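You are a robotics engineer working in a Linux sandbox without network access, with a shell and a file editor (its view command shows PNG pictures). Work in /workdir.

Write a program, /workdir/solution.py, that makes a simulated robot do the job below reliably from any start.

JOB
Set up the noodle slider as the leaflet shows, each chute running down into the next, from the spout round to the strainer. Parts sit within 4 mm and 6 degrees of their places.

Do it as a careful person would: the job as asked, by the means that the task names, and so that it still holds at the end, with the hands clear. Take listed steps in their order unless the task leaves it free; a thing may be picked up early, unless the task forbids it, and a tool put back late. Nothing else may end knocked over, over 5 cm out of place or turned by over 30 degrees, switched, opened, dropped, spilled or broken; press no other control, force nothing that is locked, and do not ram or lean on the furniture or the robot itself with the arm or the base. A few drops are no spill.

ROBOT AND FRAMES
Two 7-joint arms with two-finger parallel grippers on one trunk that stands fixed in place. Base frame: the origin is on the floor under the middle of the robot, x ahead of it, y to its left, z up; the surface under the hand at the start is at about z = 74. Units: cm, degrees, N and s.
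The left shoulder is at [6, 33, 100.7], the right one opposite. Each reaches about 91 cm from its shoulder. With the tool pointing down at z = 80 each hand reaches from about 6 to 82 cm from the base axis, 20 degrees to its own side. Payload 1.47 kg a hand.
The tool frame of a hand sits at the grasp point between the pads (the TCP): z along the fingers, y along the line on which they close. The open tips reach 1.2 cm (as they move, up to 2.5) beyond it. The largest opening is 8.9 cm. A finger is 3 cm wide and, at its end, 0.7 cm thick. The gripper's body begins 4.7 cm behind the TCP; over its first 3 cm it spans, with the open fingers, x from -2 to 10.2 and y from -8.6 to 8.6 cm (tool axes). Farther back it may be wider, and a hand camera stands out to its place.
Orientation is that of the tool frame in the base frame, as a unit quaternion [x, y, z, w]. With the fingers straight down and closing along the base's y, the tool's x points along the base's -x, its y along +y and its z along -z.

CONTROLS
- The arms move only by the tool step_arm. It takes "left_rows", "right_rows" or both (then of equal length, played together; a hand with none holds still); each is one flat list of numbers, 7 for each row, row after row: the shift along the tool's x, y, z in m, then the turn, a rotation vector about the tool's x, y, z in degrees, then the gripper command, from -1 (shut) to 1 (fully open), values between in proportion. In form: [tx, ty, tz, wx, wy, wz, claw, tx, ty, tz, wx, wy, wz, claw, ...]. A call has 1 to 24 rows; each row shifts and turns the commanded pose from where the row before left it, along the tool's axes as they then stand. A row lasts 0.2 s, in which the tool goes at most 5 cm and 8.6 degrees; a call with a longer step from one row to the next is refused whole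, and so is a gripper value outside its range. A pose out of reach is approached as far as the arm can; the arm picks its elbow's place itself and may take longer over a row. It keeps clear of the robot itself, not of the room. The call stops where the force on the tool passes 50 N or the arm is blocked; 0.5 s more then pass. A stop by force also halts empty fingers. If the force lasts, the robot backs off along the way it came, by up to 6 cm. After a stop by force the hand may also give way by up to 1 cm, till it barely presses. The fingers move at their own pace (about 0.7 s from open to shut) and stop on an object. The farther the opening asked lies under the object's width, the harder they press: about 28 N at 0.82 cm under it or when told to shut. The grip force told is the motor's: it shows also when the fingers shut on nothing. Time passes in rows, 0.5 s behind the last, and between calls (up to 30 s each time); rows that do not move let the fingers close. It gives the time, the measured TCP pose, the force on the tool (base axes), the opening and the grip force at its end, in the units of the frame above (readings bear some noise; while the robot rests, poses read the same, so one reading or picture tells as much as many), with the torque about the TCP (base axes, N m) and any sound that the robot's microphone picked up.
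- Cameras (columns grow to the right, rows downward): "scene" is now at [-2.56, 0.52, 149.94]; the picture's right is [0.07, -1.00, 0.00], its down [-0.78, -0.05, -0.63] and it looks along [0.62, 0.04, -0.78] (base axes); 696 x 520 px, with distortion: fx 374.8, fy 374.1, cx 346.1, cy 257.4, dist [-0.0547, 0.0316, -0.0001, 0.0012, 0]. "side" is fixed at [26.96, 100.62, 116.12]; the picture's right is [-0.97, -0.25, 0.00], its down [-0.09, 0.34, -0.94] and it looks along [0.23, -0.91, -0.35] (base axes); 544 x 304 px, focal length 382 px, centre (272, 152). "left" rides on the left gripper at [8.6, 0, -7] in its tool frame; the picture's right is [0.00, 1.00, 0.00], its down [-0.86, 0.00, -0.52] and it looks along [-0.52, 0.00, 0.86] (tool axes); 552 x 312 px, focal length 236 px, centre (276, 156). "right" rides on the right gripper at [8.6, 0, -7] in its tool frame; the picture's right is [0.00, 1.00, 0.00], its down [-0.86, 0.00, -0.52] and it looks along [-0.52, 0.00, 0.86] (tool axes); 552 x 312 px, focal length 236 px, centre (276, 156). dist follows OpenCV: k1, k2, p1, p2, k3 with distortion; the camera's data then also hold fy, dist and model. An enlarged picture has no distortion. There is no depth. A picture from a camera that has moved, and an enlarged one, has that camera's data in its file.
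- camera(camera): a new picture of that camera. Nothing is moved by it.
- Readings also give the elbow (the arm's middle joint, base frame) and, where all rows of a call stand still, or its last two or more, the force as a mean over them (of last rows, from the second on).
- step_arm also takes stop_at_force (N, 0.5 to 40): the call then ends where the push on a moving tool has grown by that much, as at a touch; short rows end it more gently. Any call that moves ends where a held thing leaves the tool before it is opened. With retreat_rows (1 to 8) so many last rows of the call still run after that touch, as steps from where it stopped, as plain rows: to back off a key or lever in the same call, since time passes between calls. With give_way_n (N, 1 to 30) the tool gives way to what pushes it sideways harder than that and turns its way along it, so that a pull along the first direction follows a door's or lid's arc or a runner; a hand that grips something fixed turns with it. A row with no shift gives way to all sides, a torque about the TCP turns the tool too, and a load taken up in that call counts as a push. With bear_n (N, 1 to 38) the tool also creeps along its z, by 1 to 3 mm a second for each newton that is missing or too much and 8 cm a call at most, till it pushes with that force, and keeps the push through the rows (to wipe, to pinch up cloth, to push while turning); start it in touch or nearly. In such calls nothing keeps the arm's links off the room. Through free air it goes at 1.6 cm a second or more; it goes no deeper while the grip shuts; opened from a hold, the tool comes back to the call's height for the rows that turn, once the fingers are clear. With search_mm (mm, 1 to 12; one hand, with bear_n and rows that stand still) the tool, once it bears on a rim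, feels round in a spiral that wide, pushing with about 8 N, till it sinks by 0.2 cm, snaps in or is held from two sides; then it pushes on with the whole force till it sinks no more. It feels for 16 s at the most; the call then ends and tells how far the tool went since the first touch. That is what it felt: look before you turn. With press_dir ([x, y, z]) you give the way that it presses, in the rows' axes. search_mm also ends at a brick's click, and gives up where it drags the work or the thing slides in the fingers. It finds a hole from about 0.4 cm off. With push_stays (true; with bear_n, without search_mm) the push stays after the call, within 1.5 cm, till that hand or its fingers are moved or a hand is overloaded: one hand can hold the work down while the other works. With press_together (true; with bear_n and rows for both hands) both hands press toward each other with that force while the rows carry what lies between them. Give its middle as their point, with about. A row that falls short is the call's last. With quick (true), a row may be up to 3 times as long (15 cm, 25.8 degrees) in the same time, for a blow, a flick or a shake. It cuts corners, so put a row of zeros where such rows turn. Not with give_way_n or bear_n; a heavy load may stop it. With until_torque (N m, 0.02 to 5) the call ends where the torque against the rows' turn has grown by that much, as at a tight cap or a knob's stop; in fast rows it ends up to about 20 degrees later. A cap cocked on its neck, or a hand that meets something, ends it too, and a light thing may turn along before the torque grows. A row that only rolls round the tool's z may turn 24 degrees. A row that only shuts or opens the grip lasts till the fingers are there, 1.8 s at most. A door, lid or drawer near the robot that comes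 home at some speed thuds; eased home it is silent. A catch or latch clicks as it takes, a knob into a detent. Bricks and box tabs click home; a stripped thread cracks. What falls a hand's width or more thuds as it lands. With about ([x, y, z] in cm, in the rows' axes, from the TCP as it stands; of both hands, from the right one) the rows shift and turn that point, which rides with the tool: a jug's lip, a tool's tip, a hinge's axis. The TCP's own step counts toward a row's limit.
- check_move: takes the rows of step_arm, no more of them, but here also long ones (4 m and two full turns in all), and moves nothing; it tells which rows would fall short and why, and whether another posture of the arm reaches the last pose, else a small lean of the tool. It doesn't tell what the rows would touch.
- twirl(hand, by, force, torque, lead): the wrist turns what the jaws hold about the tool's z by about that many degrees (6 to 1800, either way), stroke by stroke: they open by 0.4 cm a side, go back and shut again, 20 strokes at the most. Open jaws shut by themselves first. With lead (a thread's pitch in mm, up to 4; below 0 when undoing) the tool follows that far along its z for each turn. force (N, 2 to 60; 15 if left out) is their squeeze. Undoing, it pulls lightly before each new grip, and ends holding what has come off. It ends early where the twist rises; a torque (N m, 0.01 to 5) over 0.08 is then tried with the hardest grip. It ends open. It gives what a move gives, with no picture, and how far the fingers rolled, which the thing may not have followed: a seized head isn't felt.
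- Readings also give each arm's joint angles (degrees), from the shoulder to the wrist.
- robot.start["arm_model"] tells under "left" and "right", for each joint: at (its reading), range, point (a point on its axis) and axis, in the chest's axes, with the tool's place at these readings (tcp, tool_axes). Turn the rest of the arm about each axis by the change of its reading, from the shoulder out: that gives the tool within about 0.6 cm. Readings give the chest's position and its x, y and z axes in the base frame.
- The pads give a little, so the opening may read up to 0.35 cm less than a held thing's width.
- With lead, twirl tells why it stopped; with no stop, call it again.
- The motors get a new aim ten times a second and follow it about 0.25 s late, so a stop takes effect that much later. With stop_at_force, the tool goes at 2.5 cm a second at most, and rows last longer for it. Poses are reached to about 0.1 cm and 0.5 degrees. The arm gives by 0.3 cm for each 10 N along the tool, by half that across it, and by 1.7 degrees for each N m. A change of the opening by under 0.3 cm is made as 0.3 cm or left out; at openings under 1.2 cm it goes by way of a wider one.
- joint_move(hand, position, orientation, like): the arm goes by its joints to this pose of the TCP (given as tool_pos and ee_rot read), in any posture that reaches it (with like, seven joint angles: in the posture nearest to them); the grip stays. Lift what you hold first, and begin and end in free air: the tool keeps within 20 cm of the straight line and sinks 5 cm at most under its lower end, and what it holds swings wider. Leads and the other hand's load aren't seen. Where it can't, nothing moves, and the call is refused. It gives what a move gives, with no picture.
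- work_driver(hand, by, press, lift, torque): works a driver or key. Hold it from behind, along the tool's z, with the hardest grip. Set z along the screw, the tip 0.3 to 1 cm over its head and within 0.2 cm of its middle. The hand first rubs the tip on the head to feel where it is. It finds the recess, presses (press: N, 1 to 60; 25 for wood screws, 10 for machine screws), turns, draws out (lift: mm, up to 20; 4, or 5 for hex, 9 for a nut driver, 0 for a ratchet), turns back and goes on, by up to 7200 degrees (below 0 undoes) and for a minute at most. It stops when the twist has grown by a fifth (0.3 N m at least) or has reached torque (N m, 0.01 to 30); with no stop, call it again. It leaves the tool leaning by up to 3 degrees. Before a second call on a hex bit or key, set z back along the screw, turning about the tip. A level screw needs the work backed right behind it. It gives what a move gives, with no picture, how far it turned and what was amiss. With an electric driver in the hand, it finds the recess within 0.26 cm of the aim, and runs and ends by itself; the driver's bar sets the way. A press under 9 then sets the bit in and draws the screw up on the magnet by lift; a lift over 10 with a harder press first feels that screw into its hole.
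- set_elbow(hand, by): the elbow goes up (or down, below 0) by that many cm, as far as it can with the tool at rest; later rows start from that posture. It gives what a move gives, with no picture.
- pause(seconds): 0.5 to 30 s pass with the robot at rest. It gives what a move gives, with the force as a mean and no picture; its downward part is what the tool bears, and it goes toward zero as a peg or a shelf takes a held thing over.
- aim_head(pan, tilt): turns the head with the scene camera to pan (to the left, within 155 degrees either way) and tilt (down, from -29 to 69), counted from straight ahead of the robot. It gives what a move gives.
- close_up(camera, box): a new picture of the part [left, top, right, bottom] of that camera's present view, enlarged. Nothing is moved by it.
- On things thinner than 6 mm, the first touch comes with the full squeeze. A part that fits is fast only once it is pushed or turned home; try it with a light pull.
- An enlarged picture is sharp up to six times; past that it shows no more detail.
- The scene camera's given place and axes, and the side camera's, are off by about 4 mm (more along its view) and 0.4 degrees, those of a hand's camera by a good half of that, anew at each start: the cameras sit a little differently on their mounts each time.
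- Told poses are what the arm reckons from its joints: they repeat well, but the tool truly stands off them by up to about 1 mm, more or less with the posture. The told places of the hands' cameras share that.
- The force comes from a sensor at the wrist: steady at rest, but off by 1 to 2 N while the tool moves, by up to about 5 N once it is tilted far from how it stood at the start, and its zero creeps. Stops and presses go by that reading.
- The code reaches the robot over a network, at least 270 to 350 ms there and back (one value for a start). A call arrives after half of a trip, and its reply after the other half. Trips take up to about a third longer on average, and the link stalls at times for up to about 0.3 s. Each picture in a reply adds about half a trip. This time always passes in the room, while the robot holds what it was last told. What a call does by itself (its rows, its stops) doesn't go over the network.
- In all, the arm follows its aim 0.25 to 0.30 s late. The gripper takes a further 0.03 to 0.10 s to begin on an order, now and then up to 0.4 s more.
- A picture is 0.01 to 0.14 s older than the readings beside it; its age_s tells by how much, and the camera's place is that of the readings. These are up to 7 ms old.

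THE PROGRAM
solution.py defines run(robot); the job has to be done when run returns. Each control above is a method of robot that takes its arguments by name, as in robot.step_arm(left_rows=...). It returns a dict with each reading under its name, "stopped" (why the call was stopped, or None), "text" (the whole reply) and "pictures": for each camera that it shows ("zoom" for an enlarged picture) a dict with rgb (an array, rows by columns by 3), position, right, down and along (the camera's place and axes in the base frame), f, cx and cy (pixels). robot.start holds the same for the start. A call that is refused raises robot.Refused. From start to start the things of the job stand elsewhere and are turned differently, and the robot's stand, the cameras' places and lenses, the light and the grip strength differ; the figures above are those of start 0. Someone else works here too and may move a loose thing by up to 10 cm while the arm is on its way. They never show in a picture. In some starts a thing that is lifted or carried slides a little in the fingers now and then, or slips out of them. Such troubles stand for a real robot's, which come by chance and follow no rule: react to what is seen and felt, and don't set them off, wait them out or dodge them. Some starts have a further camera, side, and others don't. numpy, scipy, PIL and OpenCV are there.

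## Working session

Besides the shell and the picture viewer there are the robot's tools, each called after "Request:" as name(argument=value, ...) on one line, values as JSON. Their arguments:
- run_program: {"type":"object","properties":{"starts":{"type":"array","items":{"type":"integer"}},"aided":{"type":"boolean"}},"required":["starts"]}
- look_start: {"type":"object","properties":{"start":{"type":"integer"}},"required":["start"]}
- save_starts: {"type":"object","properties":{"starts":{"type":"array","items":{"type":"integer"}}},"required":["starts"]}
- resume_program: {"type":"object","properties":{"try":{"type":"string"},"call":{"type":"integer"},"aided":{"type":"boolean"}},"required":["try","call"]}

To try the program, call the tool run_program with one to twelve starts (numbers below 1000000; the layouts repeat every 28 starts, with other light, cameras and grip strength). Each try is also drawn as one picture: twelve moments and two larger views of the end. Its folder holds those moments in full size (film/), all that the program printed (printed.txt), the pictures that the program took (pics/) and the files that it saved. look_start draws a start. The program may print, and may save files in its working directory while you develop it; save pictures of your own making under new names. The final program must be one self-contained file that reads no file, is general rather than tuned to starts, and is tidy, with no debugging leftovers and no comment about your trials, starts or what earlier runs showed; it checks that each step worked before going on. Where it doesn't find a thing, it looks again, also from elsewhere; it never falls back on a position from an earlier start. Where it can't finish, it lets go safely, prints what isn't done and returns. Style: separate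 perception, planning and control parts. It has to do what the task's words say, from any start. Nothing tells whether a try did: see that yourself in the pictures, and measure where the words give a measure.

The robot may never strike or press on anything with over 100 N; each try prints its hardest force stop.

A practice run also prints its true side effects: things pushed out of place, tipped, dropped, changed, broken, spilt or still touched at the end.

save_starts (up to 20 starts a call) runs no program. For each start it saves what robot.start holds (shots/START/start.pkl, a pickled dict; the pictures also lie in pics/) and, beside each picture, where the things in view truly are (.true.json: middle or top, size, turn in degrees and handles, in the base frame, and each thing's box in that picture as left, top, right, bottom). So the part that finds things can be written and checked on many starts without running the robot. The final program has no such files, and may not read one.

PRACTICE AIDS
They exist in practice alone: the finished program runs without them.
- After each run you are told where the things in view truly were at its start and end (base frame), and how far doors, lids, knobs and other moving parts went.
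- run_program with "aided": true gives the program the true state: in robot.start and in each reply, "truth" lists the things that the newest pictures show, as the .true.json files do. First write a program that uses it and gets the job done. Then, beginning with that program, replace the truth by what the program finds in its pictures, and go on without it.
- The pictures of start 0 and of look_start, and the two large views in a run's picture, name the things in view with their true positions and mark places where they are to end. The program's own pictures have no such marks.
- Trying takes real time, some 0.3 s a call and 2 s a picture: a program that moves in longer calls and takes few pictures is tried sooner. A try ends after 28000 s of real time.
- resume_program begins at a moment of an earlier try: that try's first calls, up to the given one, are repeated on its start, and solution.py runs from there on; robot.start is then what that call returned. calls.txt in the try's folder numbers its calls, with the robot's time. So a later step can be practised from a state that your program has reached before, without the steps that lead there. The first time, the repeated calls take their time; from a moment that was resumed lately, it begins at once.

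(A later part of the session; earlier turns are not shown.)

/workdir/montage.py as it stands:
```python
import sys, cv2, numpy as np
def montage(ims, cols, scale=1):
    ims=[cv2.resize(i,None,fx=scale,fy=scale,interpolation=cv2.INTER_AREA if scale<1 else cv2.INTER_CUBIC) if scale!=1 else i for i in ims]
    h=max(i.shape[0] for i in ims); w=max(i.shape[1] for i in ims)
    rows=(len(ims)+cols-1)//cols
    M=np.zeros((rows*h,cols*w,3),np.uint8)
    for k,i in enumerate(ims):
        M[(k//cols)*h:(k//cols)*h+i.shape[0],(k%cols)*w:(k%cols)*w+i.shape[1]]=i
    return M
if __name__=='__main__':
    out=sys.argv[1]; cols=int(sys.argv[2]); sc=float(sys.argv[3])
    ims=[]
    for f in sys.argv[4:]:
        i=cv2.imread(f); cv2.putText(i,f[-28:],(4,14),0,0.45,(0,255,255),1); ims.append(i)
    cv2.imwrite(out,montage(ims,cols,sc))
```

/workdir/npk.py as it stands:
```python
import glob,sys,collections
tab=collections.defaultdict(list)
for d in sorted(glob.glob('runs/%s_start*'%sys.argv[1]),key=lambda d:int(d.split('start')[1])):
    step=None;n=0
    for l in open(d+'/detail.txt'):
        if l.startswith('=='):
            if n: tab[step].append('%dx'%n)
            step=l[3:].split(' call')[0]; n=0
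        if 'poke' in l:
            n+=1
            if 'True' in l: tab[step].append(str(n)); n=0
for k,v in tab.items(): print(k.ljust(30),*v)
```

```bash
cd /workdir && sed -n 1,80p runs/037_start29/detail.txt | cut -c1-220; python npk.py 037
```

```text
   survey v 1 lost ['chute'] changed [('base', 44.9, -10.7, 76.5, -90, 0), ('carton', 77.8, -65.4, 78.7, 88, 0), ('leaflet', 71.0, -0.9, 87.0, -92, 0), ('pillar ho', 53.1, 20.9, 74.9, 86, 0), ('chute', 65.6, -36.6, 76.4,
   survey v 5 lost [] changed [('chute', 25.6, -36.6, 76.3, 90, 0)]
('scene', array([-0.37, -0.43, -0.23]), array([ 0.13, -0.22, -0.1 ])) ('left', array([-0.21,  0.09, -0.38]), array([ 0.17, -0.02,  0.01])) ('right', array([ 0.12, -0.19,  0.08]), array([ 0.11,  0.06, -0.  ])) [45.38 -9.9
   survey v 19 lost [] changed [('carton', 78.8, -64.8, 78.8, 88, 0), ('leaflet', 71.7, -0.1, 87.3, -92, 0), ('pillar ho', 53.8, 21.7, 75.0, 87, 0), ('chute', 66.5, -36.0, 76.5, 105, 0), ('chute', 36.6, -41.2, 76.6, -93,
== dipping cup call 49 t 110.4
   seat v [23, 24] q 0.81 f 0.76 s 0.43 c -1.00 d[-0.01  0.02 -0.01] r[0.1 0.  0.1]
   measure v [25] q 0.75 f 0.59 s 0.30 c 0.75 d[-0.02  0.05  0.05] r[0.  0.  0.6]
   plan left cost 0.0 gap 1.80 w 5.50 slant 0 set by left J [ 45   7  16 125  -3  48 -76] model J7 -78 elbow off 1
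   measure v [26] q 0.82 f 0.74 s 0.28 c 0.82 d[-0.   -0.05 -0.07] r[0.  0.  1.1]
   opening 0.00 -> 5.36 F [0.0, 0.0, 0.1] call 62
   set in at [51.    0.67 76.06] call 63
   hold v [27] q 0.74 f 0.61 s 0.26 c 0.74 d[-0.05 -0.12  0.06] r[-0.1  0.   0.2]
   hold v [28] q 0.58 f 0.43 s 0.22 c 0.58 d[-0.02  0.    0.  ] r[0.  0.2 0.3]
   poke False 0.51 aim [0. 0.] touch [1.14 1.83] <1.3 [-0.09  0.07  0.09] a0.2 0.0 -0.1 2.8 6.8 0.1
   hold v [29] q 0.53 f 0.35 s 0.20 c 0.53 d[ 0.05  0.06 -0.  ] r[ 0.6 -0.4 -0. ]
   poke False 0.47 aim [-0.03 -0.03] touch [1.92 1.27] <1.3 [ 0.02  0.02 -0.02] a0.3 -0.3 -0.2 4.0 -0.1
   poke True 0.00 aim [-0.08  0.  ] touch [ 0.03 -1.6 ] <1.3 [0.   0.01 0.06] a0.3 -0.1 -0.1 -0.2 2.4 5.9 11.6 2.9
   hold v [30] q 0.57 f 0.35 s 0.22 c 0.57 d[ 0.01  0.05 -0.03] r[0.3 0.1 0.2]
   opening 6.92 -> 6.92 F [-0.2, -0.1, 0.0] call 100
   left at J [ 30  20   6 104  -2  56 -99] model J7 -100 elbow off 1
   measure v [31] q 0.71 f 0.59 s 0.23 c 0.71 d[0.04 0.08 0.06] r[ 0.4 -0.3 -0.2]
   SITS True [0.03 0.06 0.06] [ 0.4 -0.3 -0.2]
   survey v 32 lost [] changed []
== strainer call 110 t 229.3
   seat v [36, 37] q 0.90 f 0.87 s 0.49 c -1.00 d[ 0.01 -0.22 -0.03] r[-0.  -0.1 -0.4]
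   measure v [38] q 0.93 f 0.81 s 0.45 c 0.93 d[-0.07 -0.17  0.06] r[-0.1 -0.1 -1.2]
   plan right cost 0.0 gap 1.80 w 5.50 slant 0 set by right J [ 56  40  -3  79   2  61 -80] model J7 -79 elbow off 1
   measure v [39] q 0.99 f 0.99 s 0.50 c 0.99 d[ 0.02 -0.01 -0.01] r[0.  0.  0.1]
   opening 0.00 -> 5.56 F [0.2, 0.2, 0.0] call 123
   set in at [39.04 -7.03 76.01] call 124
   hold v [40] q 0.90 f 0.81 s 0.46 c 0.90 d[-0.14  0.03 -0.14] r[-0.1  0.  -0.2]
   hold v [41] q 0.65 f 0.52 s 0.29 c 0.65 d[-0.01  0.02  0.03] r[ 0.1 -0.1  0.3]
   poke False 0.82 aim [0. 0.] touch [4.77 1.82] <1.3 [0.05 0.03 0.06] a0.4 0.1 5.4 -0.2
   hold v [42] q 0.54 f 0.47 s 0.26 c 0.54 d[-0.    0.    0.01] r[-0.   0.   0.5]
   poke False 0.88 aim [-0.03 -0.03] touch [4.65 1.49] <1.4 [0.13 0.02 0.01] a0.3 0.1 6.9 0.2
   poke True 0.00 aim [-0.05  0.05] touch [-0.01 -2.  ] <1.4 [-0.04  0.02 -0.04] a0.2 -0.1 0.1 2.7 6.3 2.8
   hold v [43] q 0.40 f 0.35 s 0.24 c 0.40 d[ 0.02 -0.03  0.05] r[-1.2 -0.9 -0.1]
   opening 5.96 -> 5.88 F [-0.6, 0.2, -0.1] call 156
   left at J [ 46  -2  -7 135  -1  47 -95] model J7 -95 elbow off 0
   measure v [44] q 0.83 f 0.56 s 0.32 c 0.83 d[-0.02 -0.1   0.36] r[-3.7 -1.6 -0.1]
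   SITS False [-0.06 -0.    0.36] [-3.7 -1.6 -0.1]
   !! call 158 the strainer doesn't sit right
   opening 6.96 -> 6.96 F [0.2, -0.1, 0.0] call 159
   survey v 45 lost ['strainer'] changed []
   traces of strainer [[39.7, -6.9, 77.9], [40.4, -5.6, 78.0], [39.5, -8.3, 78.2]]
   SITS False [-0.06  0.01  0.41] [-1.3 -0.6  0.2]
   locate v [53, 54, 55] ('strainer', 39.0, -7.0, 77.8, 4, 5)
     last fit v [53, 54, 55] q 0.74 f 0.69 s 0.23 c 0.74 d[ 0.01 -0.   -0.01] r[-0.1 -0.2  0.9]
== strainer call 183 t 382.9
   seat v [56, 57] q 0.68 f 0.49 s 0.35 c -1.00 d[ 0.09  0.35 -0.06] r[0.1 0.1 0.5]
   measure v [58] q 0.62 f 0.40 s 0.16 c 0.62 d[ 0.24  0.23 -0.06] r[-0.6 -1.3 -3. ]
   plan left cost 2.2 gap 0.33 w 5.50 slant 6 set by left J [ 50  10  -1 122   2  42  64] model J7 64 elbow off 0
   measure v [59] q 0.59 f 0.43 s 0.18 c 0.59 d[-0.03  0.01 -0.01] r[0.8 0.8 0.3]
   opening 0.00 -> 0.88 F [-2.0, 5.3, 1.7] call 195
   !! call 195 the fingers didn't shut on the strainer
   opening 1.88 -> 1.88 F [-0.1, 0.0, 0.1] call 196
   review lost strainer v [61, 62, 63] q 0.25 f 0.13 s 0.14 c 0.24 d[ 0.77 -0.5   0.02] r[-0.   0.   0.4]
   survey v 60 lost ['strainer'] changed [('base', 46.1, -11.1, 76.6, -88, 0), ('dipping c', 51.5, -0.5, 78.9, -89, 1)]
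   traces of strainer [[39.9, -8.3, 78.4], [40.2, -9.3, 78.6]]
   SITS True [-0.24 -0.1   0.18] [-0.  -0.2  0. ]
   locate v [68, 69, 70] ('strainer', 39.5, -8.3, 77.7, -88, 0)
     last fit v [68, 69, 70] q 0.71 f 0.63 s 0.25 c 0.71 d[-0.23 -0.1   0.18] r[-0.  -0.2  0. ]
== pump call 221 t 466.7
   seat v [71, 72] q 0.70 f 0.56 s 0.32 c -1.00 d[-0.03  0.19 -0.01] r[0.1 0.1 0.4]
   measure v [73] q 1.00 f 1.00 s 0.48 c 1.00 d[-0.13  0.05 -0.16] r[-0.1 -0.2  0.3]
   plan left cost 0.0 gap 1.80 w 4.40 slant 0 set by left J [ 14   4 -26 132   3  44 -20] model J7 -18 elbow off 1
   measure v [74] q 1.00 f 1.00 s 0.53 c 1.00 d[ 0.07 -0.06  0.1 ] r[ 0.1  0.  -0.2]
   opening 0.00 -> 4.4 F [-0.1, 0.0, 0.1] call 234
   set in at [39.4  -0.58 75.99] call 235
   hold v [75] q 1.00 f 1.00 s 0.57 c 1.00 d[-0.06  0.02  0.06] r[-0.1  0.1 -0.1]
   hold v [76] q 0.91 f 0.81 s 0.46 c 0.91 d[-0.   -0.01 -0.01] r[-0.1 -0.   0.1]
   poke False 0.90 aim [0. 0.] touch [1.5  2.57] <0.7 [ 0.   -0.01  0.02] a0.1 -0.9 -0.4 3.1 -0.9
   hold v [77] q 0.80 f 0.53 s 0.43 c 0.80 d[0.01 0.   0.01] r[ 0.  -0.1 -0. ]
   poke False 0.86 aim [-0.02 -0.02] touch [4.36 4.27] <0.6 [0.03 0.04 0.02] a0.1 -0.5 -0.3 2.6 -0.7
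   poke False 0.92 aim [ 0.   -0.06] touch [ 1.29 -2.38] <0.6 [ 0.05  0.01 -0.02] a0.1 -0.7 -0.2 6.2 -0.9
   poke False 0.88 aim [-0.06  0.  ] touch [-2.01  1.64] <0.6 [-0.02  0.    0.05] a0.1 -0.5 0.0 4.0 -1.2
   poke True 0.00 aim [-0.06 -0.06] touch [ 0.01 -2.35] <0.6 [-0.01  0.   -0.02] a0.1 -0.9 -0.7 -0.8 -0.7 -0.8 3.6 7.8 13.8 2.4
   hold v [78] q 0.83 f 0.70 s 0.36 c 0.83 d[-0.01  0.01  0.02] r[ 0.3  0.2 -0. ]
   opening 6.00 -> 5.96 F [-0.4, 0.1, 0.5] call 290
   left at J [ 40   8   5 124  -2  49  49] model J7 48 elbow off 0
dipping cup                    3 1 1 1 1 3 1 1
strainer                       3 1 1 2 2 1 1 1 1 1
pump                           5 4 1 4 5 1 5 1
shortest pillar                2 2 1 2 1 1 1 1
tallest pillar                 1 1 1 1 1 1 1 1
tall pillar                    1 1 1 1 1 2 1 1
short pillar                   1 13 1 1 1 1 1 1
chute on the shortest pillar   1 1 1 3 9 1 1 1
chute on the short pillar      1 2 2 1 1 1 1 2
chute on the tall pillar       1 1 1 1 2 1 1 1
chute on the tallest pillar    1 1 1 1 1 1 1 1
riser pipe                     1 1 1 1 1 3 1 1
spout                          1 1 1 1 1 1 1 1
```

```bash
cd /workdir && cat tmp/v.py; ./py tmp/v.py runs/037_start29 4 41,42,43,44,53,54,55,58,59,68,69,70; grep -n "" runs/037_start29/calls.txt | sed -n 186,200p | cut -c1-250
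```

```text
from dev import *
import sys
d=sys.argv[1]
ims=[cv2.imread(f'runs/{d}/v{int(n):03d}.png') for n in sys.argv[3].split(',')]
cv2.imwrite('tmp/m1.png',montage(ims,int(sys.argv[2])))
186:186 394.7 s close_up
187:187 396.6 s step_arm
188:188 397.0 s close_up
189:189 399.2 s step_arm
190:190 399.5 s close_up
191:191 402.2 s step_arm
192:192 405.9 s step_arm
193:193 406.3 s close_up
194:194 407.7 s step_arm
195:195 409.8 s step_arm
196:196 411.7 s step_arm
197:197 413.8 s step_arm
198:198 417.9 s step_arm
199:199 421.6 s step_arm
200:200 423.9 s joint_move[ WARN:0@0.423] global loadsave.cpp:275 findDecoder imread_('runs/runs/037_start29/v041.png'): can't open/read file: check file path/integrity
[ WARN:0@0.423] global loadsave.cpp:275 findDecoder imread_('runs/runs/037_start29/v042.png'): can't open/read file: check file path/integrity
[ WARN:0@0.423] global loadsave.cpp:275 findDecoder imread_('runs/runs/037_start29/v043.png'): can't open/read file: check file path/integrity
[ WARN:0@0.423] global loadsave.cpp:275 findDecoder imread_('runs/runs/037_start29/v044.png'): can't open/read file: check file path/integrity
[ WARN:0@0.423] global loadsave.cpp:275 findDecoder imread_('runs/runs/037_start29/v053.png'): can't open/read file: check file path/integrity
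[ WARN:0@0.423] global loadsave.cpp:275 findDecoder imread_('runs/runs/037_start29/v054.png'): can't open/read file: check file path/integrity
[ WARN:0@0.423] global loadsave.cpp:275 findDecoder imread_('runs/runs/037_start29/v055.png'): can't open/read file: check file path/integrity
[ WARN:0@0.423] global loadsave.cpp:275 findDecoder imread_('runs/runs/037_start29/v058.png'): can't open/read file: check file path/integrity
[ WARN:0@0.423] global loadsave.cpp:275 findDecoder imread_('runs/runs/037_start29/v059.png'): can't open/read file: check file path/integrity
[ WARN:0@0.423] global loadsave.cpp:275 findDecoder imread_('runs/runs/037_start29/v068.png'): can't open/read file: check file path/integrity
[ WARN:0@0.423] global loadsave.cpp:275 findDecoder imread_('runs/runs/037_start29/v069.png'): can't open/read file: check file path/integrity
[ WARN:0@0.423] global loadsave.cpp:275 findDecoder imread_('runs/runs/037_start29/v070.png'): can't open/read file: check file path/integrity
Traceback (most recent call last):
  File "/workdir/tmp/v.py", line 5, in <module>
    cv2.imwrite('tmp/m1.png',montage(ims,int(sys.argv[2])))
                             ~~~~~~~^^^^^^^^^^^^^^^^^^^^^^
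  File "/workdir/montage.py", line 4, in montage
    h=max(i.shape[0] for i in ims); w=max(i.shape[1] for i in ims)
  File "/workdir/montage.py", line 4, in <genexpr>
    h=max(i.shape[0] for i in ims); w=max(i.shape[1] for i in ims)
          ^^^^^^^
AttributeError: 'NoneType' object has no attribute 'shape'
```

```bash
cd /workdir && ./py tmp/v.py 037_start29 3 41,42,43,44,53,54,55,58,59,68,69,70
```

```text
(no output)
```

View /workdir/tmp/m1.png

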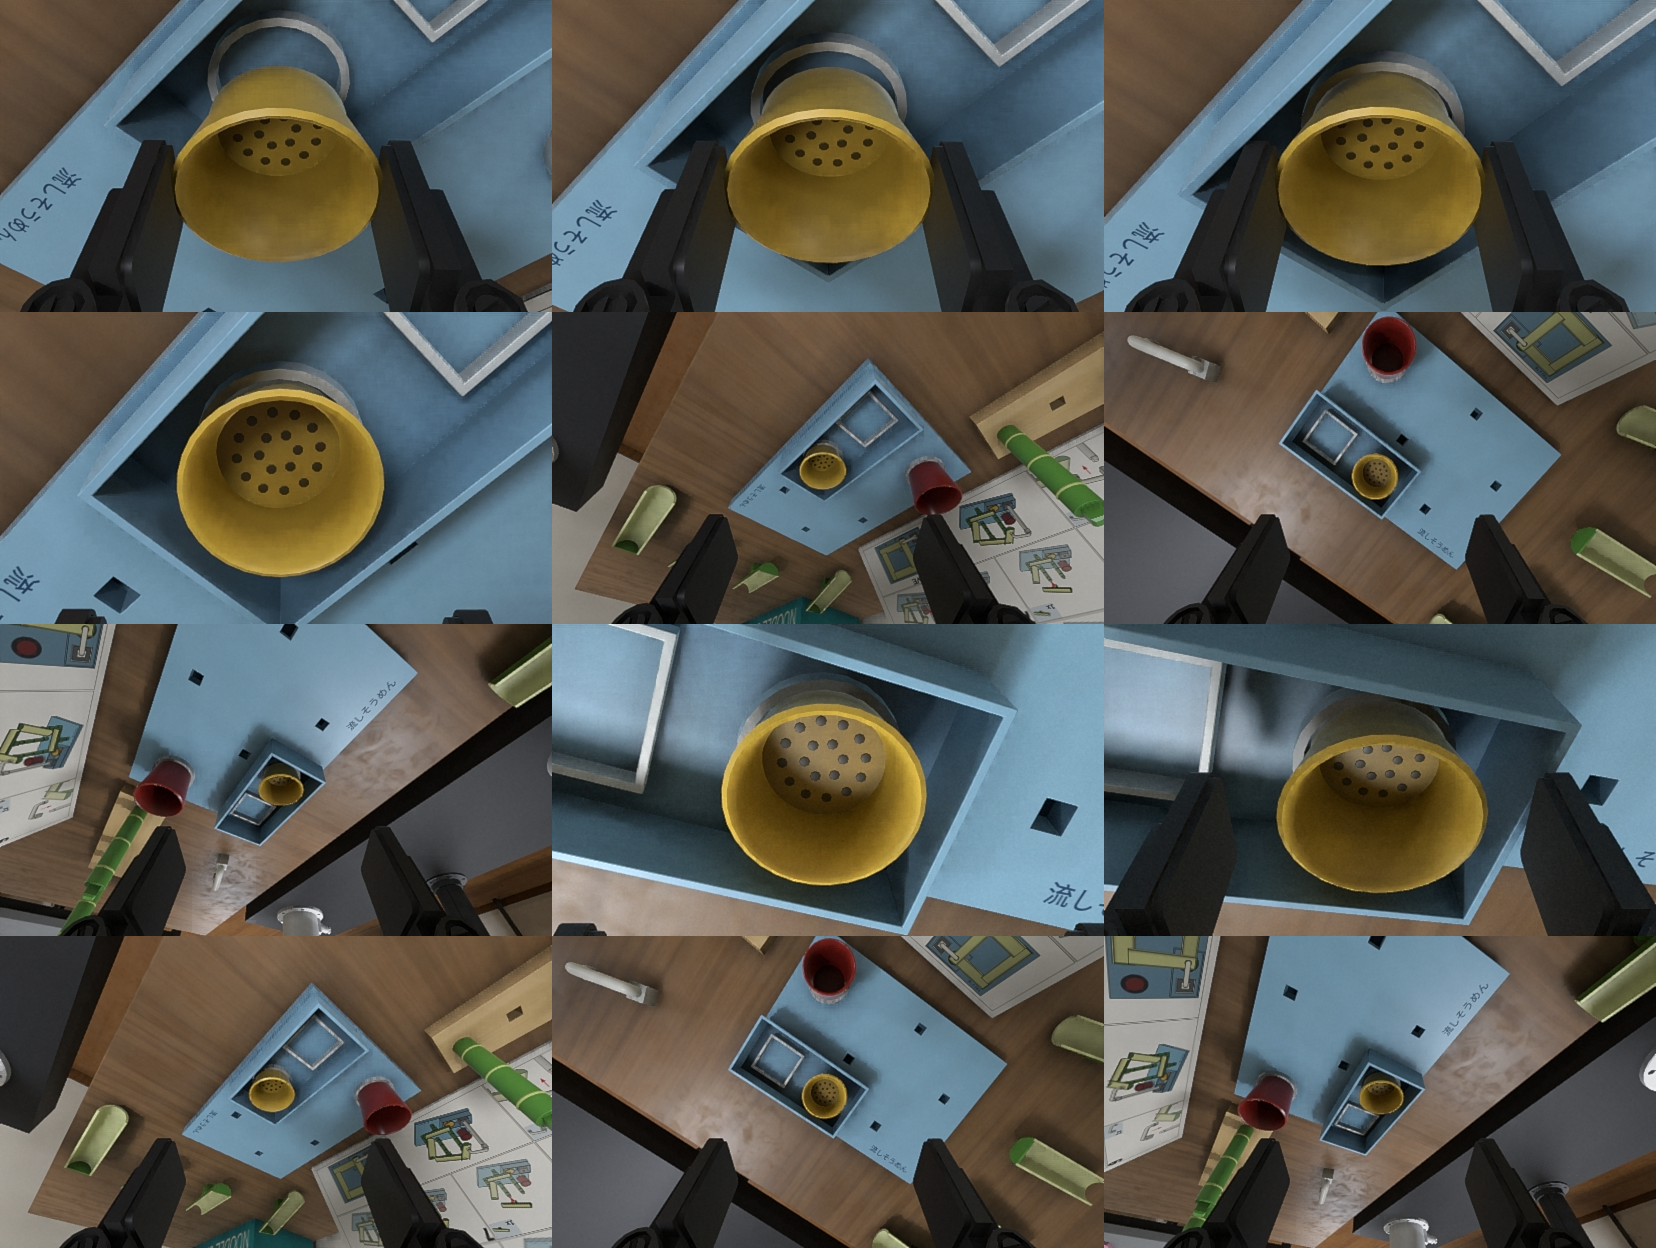

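```bash
cd /workdir && grep -n "== strainer" -A28 runs/037_start34/detail.txt | cut -c1-230 | head -70
```

```text
20:== strainer call 83 t 178.9
21-   seat v [31, 32] q 0.86 f 0.83 s 0.46 c -1.00 d[-0.02 -0.02 -0.04] r[ 0. -0. -0.]
22-   measure v [33] q 1.00 f 1.00 s 0.54 c 1.00 d[0.06 0.02 0.13] r[-0.  0. -0.]
23-   plan right cost 0.3 gap 1.80 w 5.50 slant 12 set by right J [ 69  42  -3  77  14  54 -62] model J7 -61 elbow off 0
24-   measure v [34] q 0.10 f 0.09 s 0.02 c 0.00 d[ 0.06 -0.12  0.01] r[-0.   0.  -0.4]
25-   !! call 93 the strainer is no longer between the fingers
26-   opening 8.97 -> 8.83 F [-0.3, -0.1, -0.6] call 94
27-   survey v 35 lost ['strainer'] changed []
28-   survey v 39 lost ['strainer'] changed []
29-   survey v 43 lost [] changed [('strainer', 25.0, 40.8, 75.5, 0, 0)]
30:== strainer call 113 t 233.2
31-   seat v [47, 48] q 0.82 f 0.75 s 0.43 c -1.00 d[ 0.    0.03 -0.03] r[-0. -0. -0.]
32-   !! call 118 the right hand has no clear way
33-   review lost strainer v [50, 51, 52] q 0.63 f 0.13 s 0.30 c 0.15 d[ 0.03 -0.02  0.  ] r[ 0.  0. -0.]
34-   survey v 49 lost ['strainer'] changed []
35-   survey v 53 lost ['strainer'] changed []
36-   survey v 57 lost [] changed [('strainer', 25.0, 40.8, 75.5, 1, 0)]
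37:== strainer call 136 t 272.8
38-   seat v [61, 62] q 0.90 f 0.85 s 0.49 c -1.00 d[ 0.03 -0.03  0.02] r[ 0.1 -0.1  0. ]
39-   measure v [63] q 1.00 f 1.00 s 0.55 c 1.00 d[ 0.15 -0.03  0.16] r[ 0.1 -0.4  0. ]
40-   plan right cost 0.6 gap 1.80 w 5.50 slant 24 set by right J [ 86  45 -16  82  31  34 -37] model J7 -27 elbow off 4
41-   measure v [64] q 0.99 f 0.97 s 0.48 c 0.99 d[-0.03  0.   -0.06] r[-0.1  0.1  0.1]
42-   opening 0.00 -> 5.57 F [-0.8, -0.4, -0.8] call 147
43-   set in at [39.08  3.17 76.03] call 148
44-   hold v [65] q 0.83 f 0.69 s 0.34 c 0.83 d[ 0.03 -0.13 -0.1 ] r[-0.5  0.3  0.3]
45-   hold v [66] q 0.65 f 0.36 s 0.25 c 0.65 d[-0.    0.02  0.02] r[ 0.4 -0.1  0.4]
46-   poke False 0.87 aim [0. 0.] touch [1.07 1.11] <1.1 [ 0.05 -0.    0.04] a0.1 -0.6 5.4 -0.8
47-   hold v [67] q 0.49 f 0.28 s 0.22 c 0.49 d[-0.01  0.    0.01] r[0.1 0.2 0.1]
48-   poke True 0.00 aim [-0.03 -0.03] touch [1.   0.16] <0.8 [ 0.02 -0.07 -0.01] a0.2 -0.5 -0.4 -0.2 4.1 7.4 13.8 0.8
49-   hold v [68] q 0.54 f 0.31 s 0.23 c 0.54 d[0.01 0.01 0.01] r[ 0.1 -0.2  0.2]
50-   opening 5.97 -> 5.89 F [-3.5, -0.3, 0.7] call 174
51-   left at J [  14   15   22  118   23   54 -114] model J7 -118 elbow off 2
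52-   measure v [69] q 0.72 f 0.48 s 0.29 c 0.72 d[0.08 0.03 0.2 ] r[ 0.1 -0.4 -0.1]
53-   SITS True [0.07 0.03 0.2 ] [ 0.1 -0.4 -0.1]
54-   survey v 70 lost [] changed []
55-== pump call 183 t 365.6
56-   seat v [74, 75] q 0.73 f 0.58 s 0.32 c -1.00 d[-0.03 -0.01 -0.11] r[-0.  0. -0.]
57-   measure v [76] q 0.98 f 0.96 s 0.49 c 0.98 d[-0.08 -0.01 -0.12] r[-0.2 -0.3  0. ]
58-   plan left cost 0.1 gap 1.71 w 4.40 slant 0 set by left J [17 29  6 96 -3 55 20] model J7 18 elbow off 1
59-   measure v [77] q 0.98 f 0.97 s 0.47 c 0.98 d[-0.03 -0.03 -0.  ] r[-0.1  0.   0. ]
60-   opening 0.00 -> 4.42 F [0.0, 0.1, -0.2] call 195
61-   set in at [39.06 10.67 75.93] call 196
62-   hold v [78] q 0.97 f 0.93 s 0.49 c 0.97 d[0.07 0.1  0.07] r[ 0.1  0.2 -0. ]
63-   hold v [79] q 0.95 f 0.91 s 0.50 c 0.95 d[ 0.01  0.   -0.  ] r[-0.  -0.2 -0. ]
64-   poke True 0.00 aim [0. 0.] touch [-0.79 -1.81] <0.4 [-0.03 -0.01 -0.03] a0.2 -1.0 0.6 -1.1 -1.0 -1.0 3.8 9.7 0.1
65-   hold v [80] q 0.87 f 0.72 s 0.43 c 0.87 d[-0.01 -0.01  0.  ] r[-0.1  0.1 -0. ]
```

```bash
cd /workdir && grep -n "== short pillar" -A32 runs/037_start31/detail.txt | cut -c1-200; grep -n "== chute on the shortest" -A26 runs/037_start40/detail.txt | cut -c1-200
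```

```text
116:== short pillar call 372 t 702.9
117-   seat v [109, 110] q 0.78 f 0.54 s 0.38 c -1.00 d[0.03 0.1  0.08] r[ 0.   0.  -0.1]
118-   measure v [111, 112] q 0.75 f 0.67 s 0.34 c 0.75 d[-0.14 -0.08  0.05] r[ 0.4 -0.  -1.4]
119-   plan left cost 1.0 gap 1.80 w 2.20 slant 24 set by left J [ 26  12 -15 117 -27  53 -75] model J7 -73 elbow off 1
120-   measure v [113, 114] q 0.70 f 0.54 s 0.21 c 0.70 d[ 0.01  0.01 -0.  ] r[-0.1 -0.1  0.1]
121-   opening 0.00 -> 2.2 F [0.4, 0.0, 0.5] call 388
122-   set in at [ 47.35 -15.96  74.64] call 389
123-   hold v [115, 116] q 0.62 f 0.45 s 0.23 c 0.62 d[-0.02  0.02  0.03] r[-0.5 -0.2 -0.2]
124-   hold v [117, 118] q 0.54 f 0.44 s 0.17 c 0.54 d[0.06 0.03 0.02] r[ 0.1 -1.2 -0.6]
125-   poke False 1.33 aim [0. 0.] touch [-0.66  0.24] <1.7 [-0.    0.07 -0.02] a0.2 0.2 0.3 2.3 5.4 8.0 10.8 0.2
126-   hold v [119, 120] q 0.52 f 0.47 s 0.16 c 0.52 d[0.02 0.01 0.  ] r[ 0.1 -0.4 -0.1]
127-   poke False 1.32 aim [0.04 0.  ] touch [0.12 0.62] <1.7 [-0.03  0.02 -0.08] a0.3 0.2 0.1 3.0 6.8 9.2 0.3
128-   poke False 1.32 aim [-0.09  0.  ] touch [ 0.6  -0.31] <1.7 [-0.06 -0.04  0.05] a0.2 0.1 0.2 2.8 3.8 7.5 10.6 0.0
129-   poke False 1.38 aim [0.04 0.09] touch [ 0.44 -0.21] <1.7 [-0.05  0.   -0.03] a0.2 0.3 0.3 2.1 5.0 7.8 12.2 0.5
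130-   poke False 2.05 aim [ 0.   -0.13] touch [2.45 0.15] <1.7 [-0.03 -0.03  0.16] a0.2 4.2 8.7 11.0 -3.3
131-   hold v [121, 122] q 0.41 f 0.24 s 0.11 c 0.41 d[ 0.11  0.18 -0.5 ] r[ 1.6  7.  -1.3]
132-   HOLD MOVED d[0.08 0.18 0.5 ] r[-1.1  6.9  1.8]
133-   poke False 1.89 aim [0. 0.] touch [ 0.38 -0.78] <1.5 [ 0.   -0.03  0.03] a0.3 0.1 6.3 10.0 -0.1
134-   hold v [123, 124] q 0.51 f 0.44 s 0.15 c 0.51 d[ 0.09  0.02 -0.58] r[-0.1 -0.1 -0. ]
135-   HOLD MOVED d[0.21 0.02 0.55] r[ 0.1 -0.1 -0. ]
136-   poke False 1.29 aim [0. 0.] touch [ 0.79 -0.03] <1.5 [-0.04  0.03  0.01] a0.2 0.2 0.2 4.4 4.9 9.2 0.2
137-   poke False 1.28 aim [0.04 0.  ] touch [ 0.19 -0.9 ] <1.5 [-0.08 -0.01  0.02] a0.2 0.2 0.1 0.8 4.8 7.4 10.9 -0.2
138-   poke False 1.22 aim [-0.09  0.  ] touch [0.4  0.54] <1.5 [ 0.01 -0.05  0.04] a0.2 -0.1 0.2 0.8 3.7 8.2 -0.1
139-   poke False 1.46 aim [0.04 0.09] touch [-0.33  0.2 ] <1.5 [ 0.05 -0.01 -0.05] a0.2 -0.1 0.9 5.1 7.5 9.8 -0.1
140-   poke False 1.22 aim [ 0.   -0.13] touch [-0.2   0.32] <1.5 [-0.02  0.04  0.01] a0.2 0.3 0.2 0.9 5.4 7.4 9.9 -0.2
141-   poke False 1.25 aim [-0.09  0.09] touch [ 0.64 -0.1 ] <1.5 [ 0.05  0.06 -0.02] a0.2 0.0 -0.1 3.1 3.7 7.9 10.7 -0.1
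142-   hold v [125, 126] q 0.54 f 0.39 s 0.17 c 0.54 d[ 0.15 -0.03  0.06] r[-0.2 -1.1  0.7]
143-   poke True 0.00 aim [ 0.   -0.13] touch [ 0.31 -1.51] <1.4 [-0.04  0.   -0.04] a0.2 0.0 0.6 0.2 0.5 -0.1 0.1 0.8 3.7 7.0 10.8 4.0
144-   hold v [127, 128] q 0.52 f 0.48 s 0.15 c 0.52 d[-0.08  0.1   0.  ] r[0.6 0.6 0.2]
145-   opening 3.80 -> 3.76 F [0.1, 0.2, 0.2] call 522
146-   left at J [ 53  22   8 105 -41  45 -91] model J7 -93 elbow off 1
147-   measure v [129, 130] q 0.71 f 0.70 s 0.26 c 0.71 d[ 0.05 -0.04  0.03] r[ 0.1 -0.4 -0.8]
148-   SITS True [ 0.02 -0.05  0.03] [ 0.1 -0.4 -0.8]
131:== chute on the shortest pillar call 427 t 806.0
132-   seat v [131, 132] q 0.64 f 0.60 s 0.26 c -1.00 d[-0.15 -0.25 -0.02] r[-0.  -0.   0.4]
133-   measure v [133, 134] q 0.96 f 0.90 s 0.65 c 0.96 d[-0.08 -0.09  0.1 ] r[-0.4 -0.2 -0. ]
134-   plan right cost 0.2 gap 1.80 w 4.20 slant 0 set by right J [ -6 -11 -16 149  -5  42  49] model J7 46 elbow off 2
135-   measure v [135, 136] q 0.96 f 0.86 s 0.66 c 0.96 d[-0.01  0.02 -0.03] r[-0.1 -0.1  0. ]
136-   opening 0.00 -> 4.14 F [0.4, 0.7, -0.1] call 441
137-   set in at [ 49.04 -15.75  79.06] call 442
138-   hold v [137, 138] q 0.82 f 0.70 s 0.52 c 0.82 d[-0.08  0.1  -0.07] r[ 0.1 -0.1 -0.2]
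139-   hold v [139, 140] q 0.83 f 0.66 s 0.47 c 0.83 d[-0.03 -0.   -0.  ] r[ 0.   0.5 -0. ]
140-   poke False 1.36 aim [0. 0.] touch [-0.31  0.9 ] <1.1 [-0.01  0.07  0.04] a0.1 -0.6 -0.5 2.3 7.2 -0.6
141-   hold v [141, 142] q 0.78 f 0.68 s 0.44 c 0.78 d[-0.02  0.    0.01] r[0.  0.3 0. ]
142-   poke False 1.26 aim [0.04 0.  ] touch [-0.08  2.06] <1.0 [ 0.02  0.07 -0.06] a0.1 -0.5 -0.3 2.6 -0.6
143-   poke False 1.34 aim [-0.09  0.  ] touch [0.76 0.45] <1.0 [-0.06  0.04  0.07] a0.2 -0.7 -0.6 1.4 5.8 -0.6
144-   poke False 1.33 aim [0.04 0.09] touch [-1.11  1.1 ] <1.0 [ 0.01 -0.06  0.03] a0.1 -0.6 -0.7 1.8 5.5 -0.8
145-   poke False 1.28 aim [ 0.   -0.13] touch [-0.42 -1.47] <1.0 [-0.03  0.07 -0.01] a0.1 -0.7 -0.7 2.7 -0.6
146-   poke False 1.28 aim [-0.09  0.09] touch [-2.53  0.77] <1.0 [-0.06 -0.03 -0.02] a0.1 -0.5 -0.4 2.6 -0.6
147-   poke False 1.33 aim [ 0.13 -0.04] touch [-0.39  0.59] <1.0 [-0.02  0.02  0.05] a0.1 -0.5 -0.5 1.4 5.9 -0.6
148-   hold v [143, 144] q 0.81 f 0.68 s 0.45 c 0.81 d[-0.01 -0.    0.  ] r[-0.   0.1  0.1]
149-   poke False 1.33 aim [-0.13 -0.09] touch [-0.44  0.61] <0.9 [-0.01 -0.02 -0.  ] a0.1 -0.6 -0.3 2.3 5.5 -0.4
150-   poke True 0.00 aim [0.04 0.17] touch [-0.6   0.04] <0.9 [-0.02  0.02  0.11] a0.1 -0.3 -0.6 -0.4 -0.3 -0.3 -0.4 -0.3 -0.3 2.9 7.2 12.1 2.0
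151-   hold v [145, 146] q 0.78 f 0.69 s 0.42 c 0.78 d[-0.02  0.    0.03] r[0.  0.2 0. ]
152-   opening 5.74 -> 5.74 F [-0.2, 0.4, -0.4] call 521
153-   left at J [ 26   2  -4 125   0  51 -68] model J7 -68 elbow off 0
154-   measure v [147, 148] q 0.93 f 0.87 s 0.55 c 0.93 d[0.02 0.02 0.02] r[ 0.2  0.2 -0. ]
155-   SITS True [0.03 0.01 0.02] [ 0.2  0.2 -0. ]
156-   survey v 149 lost [] changed []
157-== chute on the short pillar call 531 t 991.3
```

View /workdir/runs/037_start29/film.png

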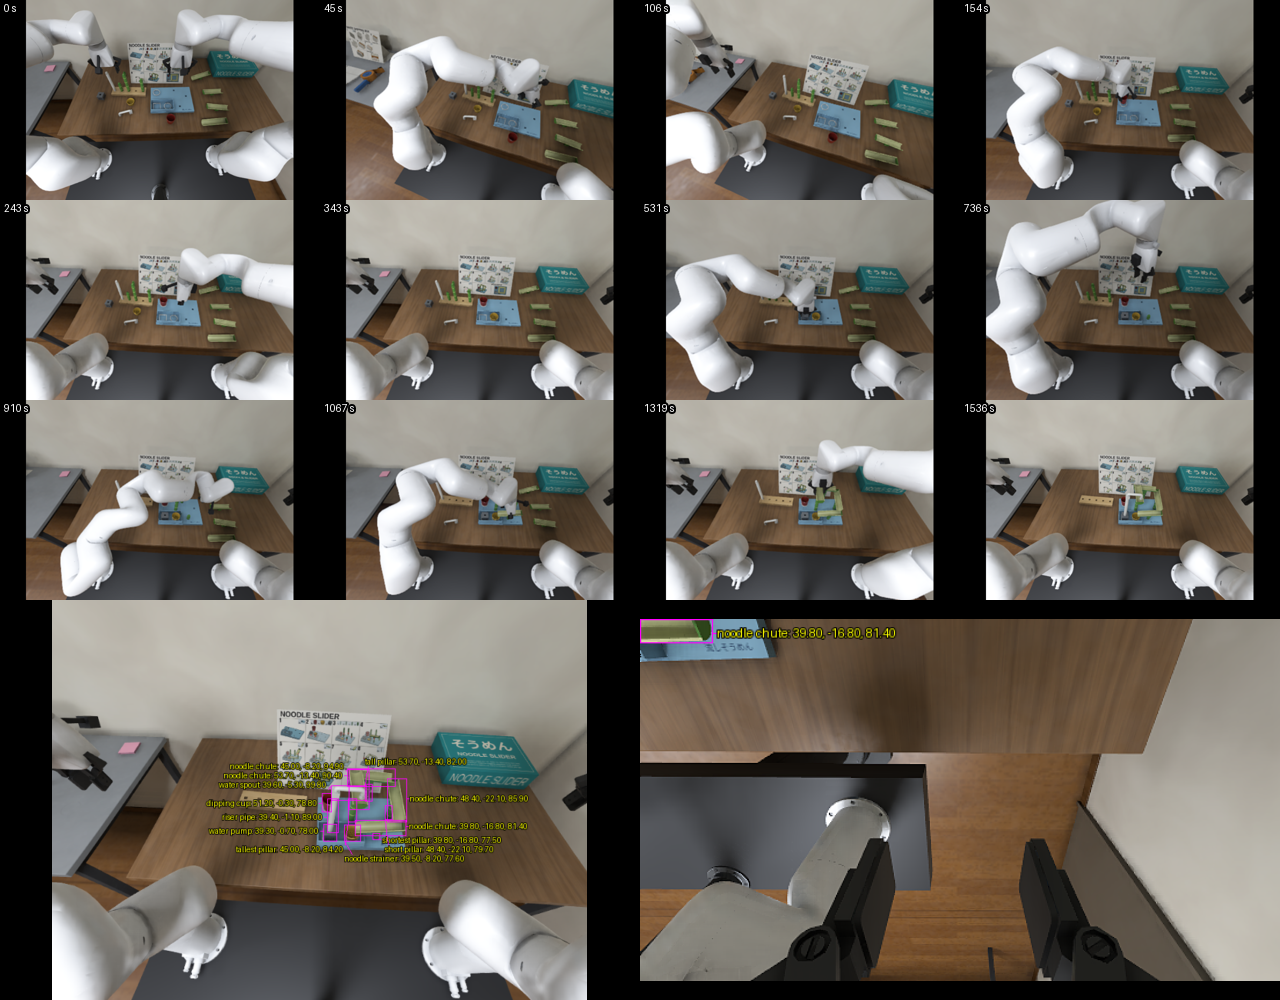

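```bash
cd /workdir && cat dev.py; cat tmp/loc.py; cat t5.py; ls tmp | head -80
```

```text
import glob,json,pickle,time,os
for _f in sorted(glob.glob('/workdir/src/*.py')):
    if os.path.basename(_f)<os.environ.get('UPTO','99'): exec(compile(open(_f).read(),_f,'exec'))
from montage import montage
np.set_printoptions(precision=2,suppress=True,linewidth=200)
def load(f): return pickle.load(open(f,'rb'))
def undist(p):
    if 'dist' not in p: return p
    K=np.array([[p['f'],0,p['cx']-.5],[0,p['fy'],p['cy']-.5],[0,0,1]]); K2=K.copy(); K2[1,1]=p['f']
    return {**p,'rgb':cv2.undistort(p['rgb'],K,np.array(p['dist']),None,K2)}
def mkview(p,corr=np.eye(4)):
    if isinstance(p,str): p=load(p)
    p=undist(p); return View(p,camera_pose(p)@corr,table_tone(p['rgb'],TABLE_TONE))
def overlay(v,bodies,others=(),scale=1.0,text=''):
    im=cv2.resize(np.ascontiguousarray(v.rgb[:,:,::-1].clip(0,255).astype(np.uint8)),None,fx=scale,fy=scale,interpolation=cv2.INTER_CUBIC)
    for S,T in bodies:
        pts=visible_edges(v,S,T,others)[0]
        for u in v.project(apply(T,pts)): cv2.circle(im,tuple(np.round(((u+.5)*scale-.5)*8).astype(int).tolist()),4,(255,0,255),-1,cv2.LINE_AA,3)
    cv2.putText(im,text,(4,14),0,.45,(0,255,255),1)
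    return im
def truth(st):
    d={}
    for f in glob.glob(f'/workdir/shots/{st}/pics/*.true.json'):
        for t in json.load(open(f))['things']: d[(t['name'],tuple(t['centre']))]=t
    return list(d.values())
def tpose(t,S):
    return shift(t['centre'][0],t['centre'][1],t['foot_top_z'][0])@turn(Z,t['yaw'])@shift(-S.centre[0],-S.centre[1])
KINDS={'shortest pillar':PILLARS[0],'short pillar':PILLARS[1],'tall pillar':PILLARS[2],'tallest pillar':PILLARS[3],'noodle chute':CHUTE,'water pump':PUMP,'noodle strainer':STRAINER,'dipping cup':CUP,'riser pipe':RISER,'water spout':SPOUT,'slider base':BASE,'pillar holder':HOLDER,'slider leaflet':LEAFLET}
def true_things(st): return [Thing(t['name'],KINDS[t['name']],tpose(t,KINDS[t['name']].shape)) for t in truth(st)]
def run_views(d):
    out={}
    for e in load(f'runs/{d}/log.pkl'):
        if e[0]=='view':
            _,n,cam,f,mid,pose,tone,err=e
            v=View({'rgb':cv2.imread(f'runs/{d}/v{n:03d}.png')[:,:,::-1],'f':f,'cx':mid[0]+.5,'cy':mid[1]+.5},pose,tone); v.camera=cam; v.error=err; out[n]=v
    return out
SH={"base": BASE, "holder": HOLDER, "leaflet": LEAFLET, "carton": CARTON, "riser": RISER, "cup": CUP, "strainer": STRAINER, "pump": PUMP, "chute": CHUTE, "spout": SPOUT, **{f"p{k}": p for k, p in enumerate(PILLARS)}}
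def shp(n): return SH[n].shape if isinstance(n,str) else finger_shape(n)
def run_fits(d): return [e[1] for e in load(f'runs/{d}/log.pkl') if e[0]=='fit']
def unpack(r,V):
    vs=[V[n] for n in r['views']]
    for v,s in zip(vs,r['screens']): v.screens=[(shp(n),p) for n,p in s]
    return vs,shp(r['shape']),[(shp(n),p) for n,p in r['others']]
from dev import *
import sys
from collections import OrderedDict
for d in sys.argv[1:]:
    try: V=run_views(d); F=run_fits(d)
    except Exception as e: print(d,'no log'); continue
    groups=OrderedDict()
    for r in F:
        if r['stage']=='locate': groups.setdefault(tuple(r['views']),[]).append(r)
    for vs,rs in groups.items():
        r=rs[-1]; views,S,o=unpack(r,V); kind=SH[r['shape']]
        sc=Scene(leaflet_steps())
        for s,p in o:
            t=next(t for t in sc.fixtures+sc.parts if t.kind.shape is s and t.pose is None); t.pose,t.lost=p,False
        part=next(t for t in sc.parts if t.kind is kind and t.pose is None)
        prev=[x for x in F[:next(i for i,x in enumerate(F) if x is rs[0])] if x['shape']==r['shape'] and x['stage'] in('measure','measure_hold')]
        if prev: part.pose=prev[-1]['pose']; part.pose=shift(z=min(0,74.7-S.bottom(part.pose)))@part.pose
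        sc.find_seated=lambda *a: False
        t=time.time(); sc.locate(part,views); t=time.time()-t
        old=max([x for x in rs if 'credit' in x] or rs,key=lambda x:x.get('credit',0))
        print(d[4:],vs,r['shape'],'old c%.2f tilt %.0f'%(old.get('credit',-1),tilt_of(old['pose'])),apply(old['pose'],S.centre).round(0),
              '| new',None if part.lost else ('tilt %.0f'%tilt_of(part.pose),part.centre.round(1).tolist()),'%.0fs'%t,flush=True)
from dev import *
import sys
def true_scene(st):
    sc=Scene(leaflet_steps())
    for t in true_things(st):
        m=next(x for x in sc.fixtures+sc.parts if x.kind is t.kind and x.pose is None); m.pose,m.lost=t.pose,False
    c=sc.fixtures[1]; c.pose,c.lost=shift(sc.base.pose[0,3]+33.4,-54.9,74)@turn(Z,88),False
    return sc
def fakejob(sc):
    j=Job.__new__(Job); j.scene=sc; j.failed=[]; j.plan=None; return j
def slant(T): return 180-tilt_of(T)
if __name__=='__main__':
  for st in map(int,sys.argv[1:]):
    sc=true_scene(st); job=fakejob(sc); line=[]; t0=time.time()
    for step in sc.steps:
        parts=rank_parts(sc,step); job.plan=None
        if not parts:
            p=next(x for x in sc.parts if x.kind is step.kind and x.step is None); p.pose,p.step,p.lost=sc.base.pose@step.place,step,False; line.append('-'); continue
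        try: pl=job.make_plan(parts,step)
        except Trouble: line.append('NONE'); p=parts[0]; p.pose,p.step=sc.base.pose@step.place,step; continue
        tk,se=pl.taking,pl.setting; o='left' if se.side=='right' else 'right'; ob=Obstacles([t.body for t in sc.placed()]+limb_bodies(o,PARKING[o])+hand_bodies(PARKING[o],8),74)
        seat=apply(sc.place_of(step),(0,0,step.kind.entry/2)); car=sc.carrier_of(step); cs=apply(car.pose,car.kind.shape.corners); lm=cs[np.linalg.norm(cs-seat,axis=1)<3.8]
        gl=plan_glances(se.side,se.above,1.5,lm,ob,[t.body for t in sc.placed() if np.linalg.norm(t.centre-seat)<22])
        r=len(gl)==2 and plan_route(se.side,PARKING[se.side],gl[0],Load(1.5),ob) and plan_route(se.side,gl[0],gl[1],Load(1.5),ob) and plan_route(tk.side,gl[1] if tk.side==se.side else PARKING[tk.side],tk.tool@shift(z=-HOVER),Load(tk.room[1]),ob)
        line.append('%s%s%.1f/%.0f%s%s'%(tk.side[0],'' if tk.side==se.side else '>',pl.cost,slant(se.tool),'' if tk.room[1]-tk.grasp.width>2 else 'n','' if r else 'NOROUTE%d'%len(gl)))
        tk.thing.pose,tk.thing.step=sc.base.pose@step.place,step
    print(st,*line,'t%.0f'%(time.time()-t0),flush=True)
a.py
a.txt
aims.py
b.py
b.txt
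b1.pkl
b2.pkl
b_an.py
b_v.py
bench.py
credit_rows.pkl
e.py
e1.py
e2.py
e3.py
e4.py
edit_a.py
edit_b.py
edit_c.py
edit_d.py
edit_e.py
g.py
goals.txt
h.py
ho.py
init.py
l1.txt
l2.txt
loc.py
m1.png
m2.png
m3.png
ms.py
none_3_3_3.pkl
none_4_10_2.pkl
none_4_6_0.pkl
none_4_9_2.pkl
none_4_9_3.pkl
nr.py
nr_6303_1.pkl
nr_6303_2.pkl
nr_6303_3.pkl
nr_6303_4.pkl
nr_6303_5.pkl
nr_6303_6.pkl
nr_6303_7.pkl
nr_6303_8.pkl
nr_6303_9.pkl
nr_6304_1.pkl
nr_6304_2.pkl
nr_6304_3.pkl
nr_6304_4.pkl
nr_6304_5.pkl
nr_6304_6.pkl
o1.txt
o2.txt
p1.py
p1.txt
p2.py
p2.txt
p3.py
q.py
rel.py
s1.pkl
s2.pkl
s_an.py
seat.py
simpoke.py
src_021
src_023
t5_0.txt
t5_1.txt
t5_10.txt
t5_11.txt
t5_12.txt
t5_13.txt
t5_2.txt
t5_3.txt
t5_4.txt
t5_5.txt
```

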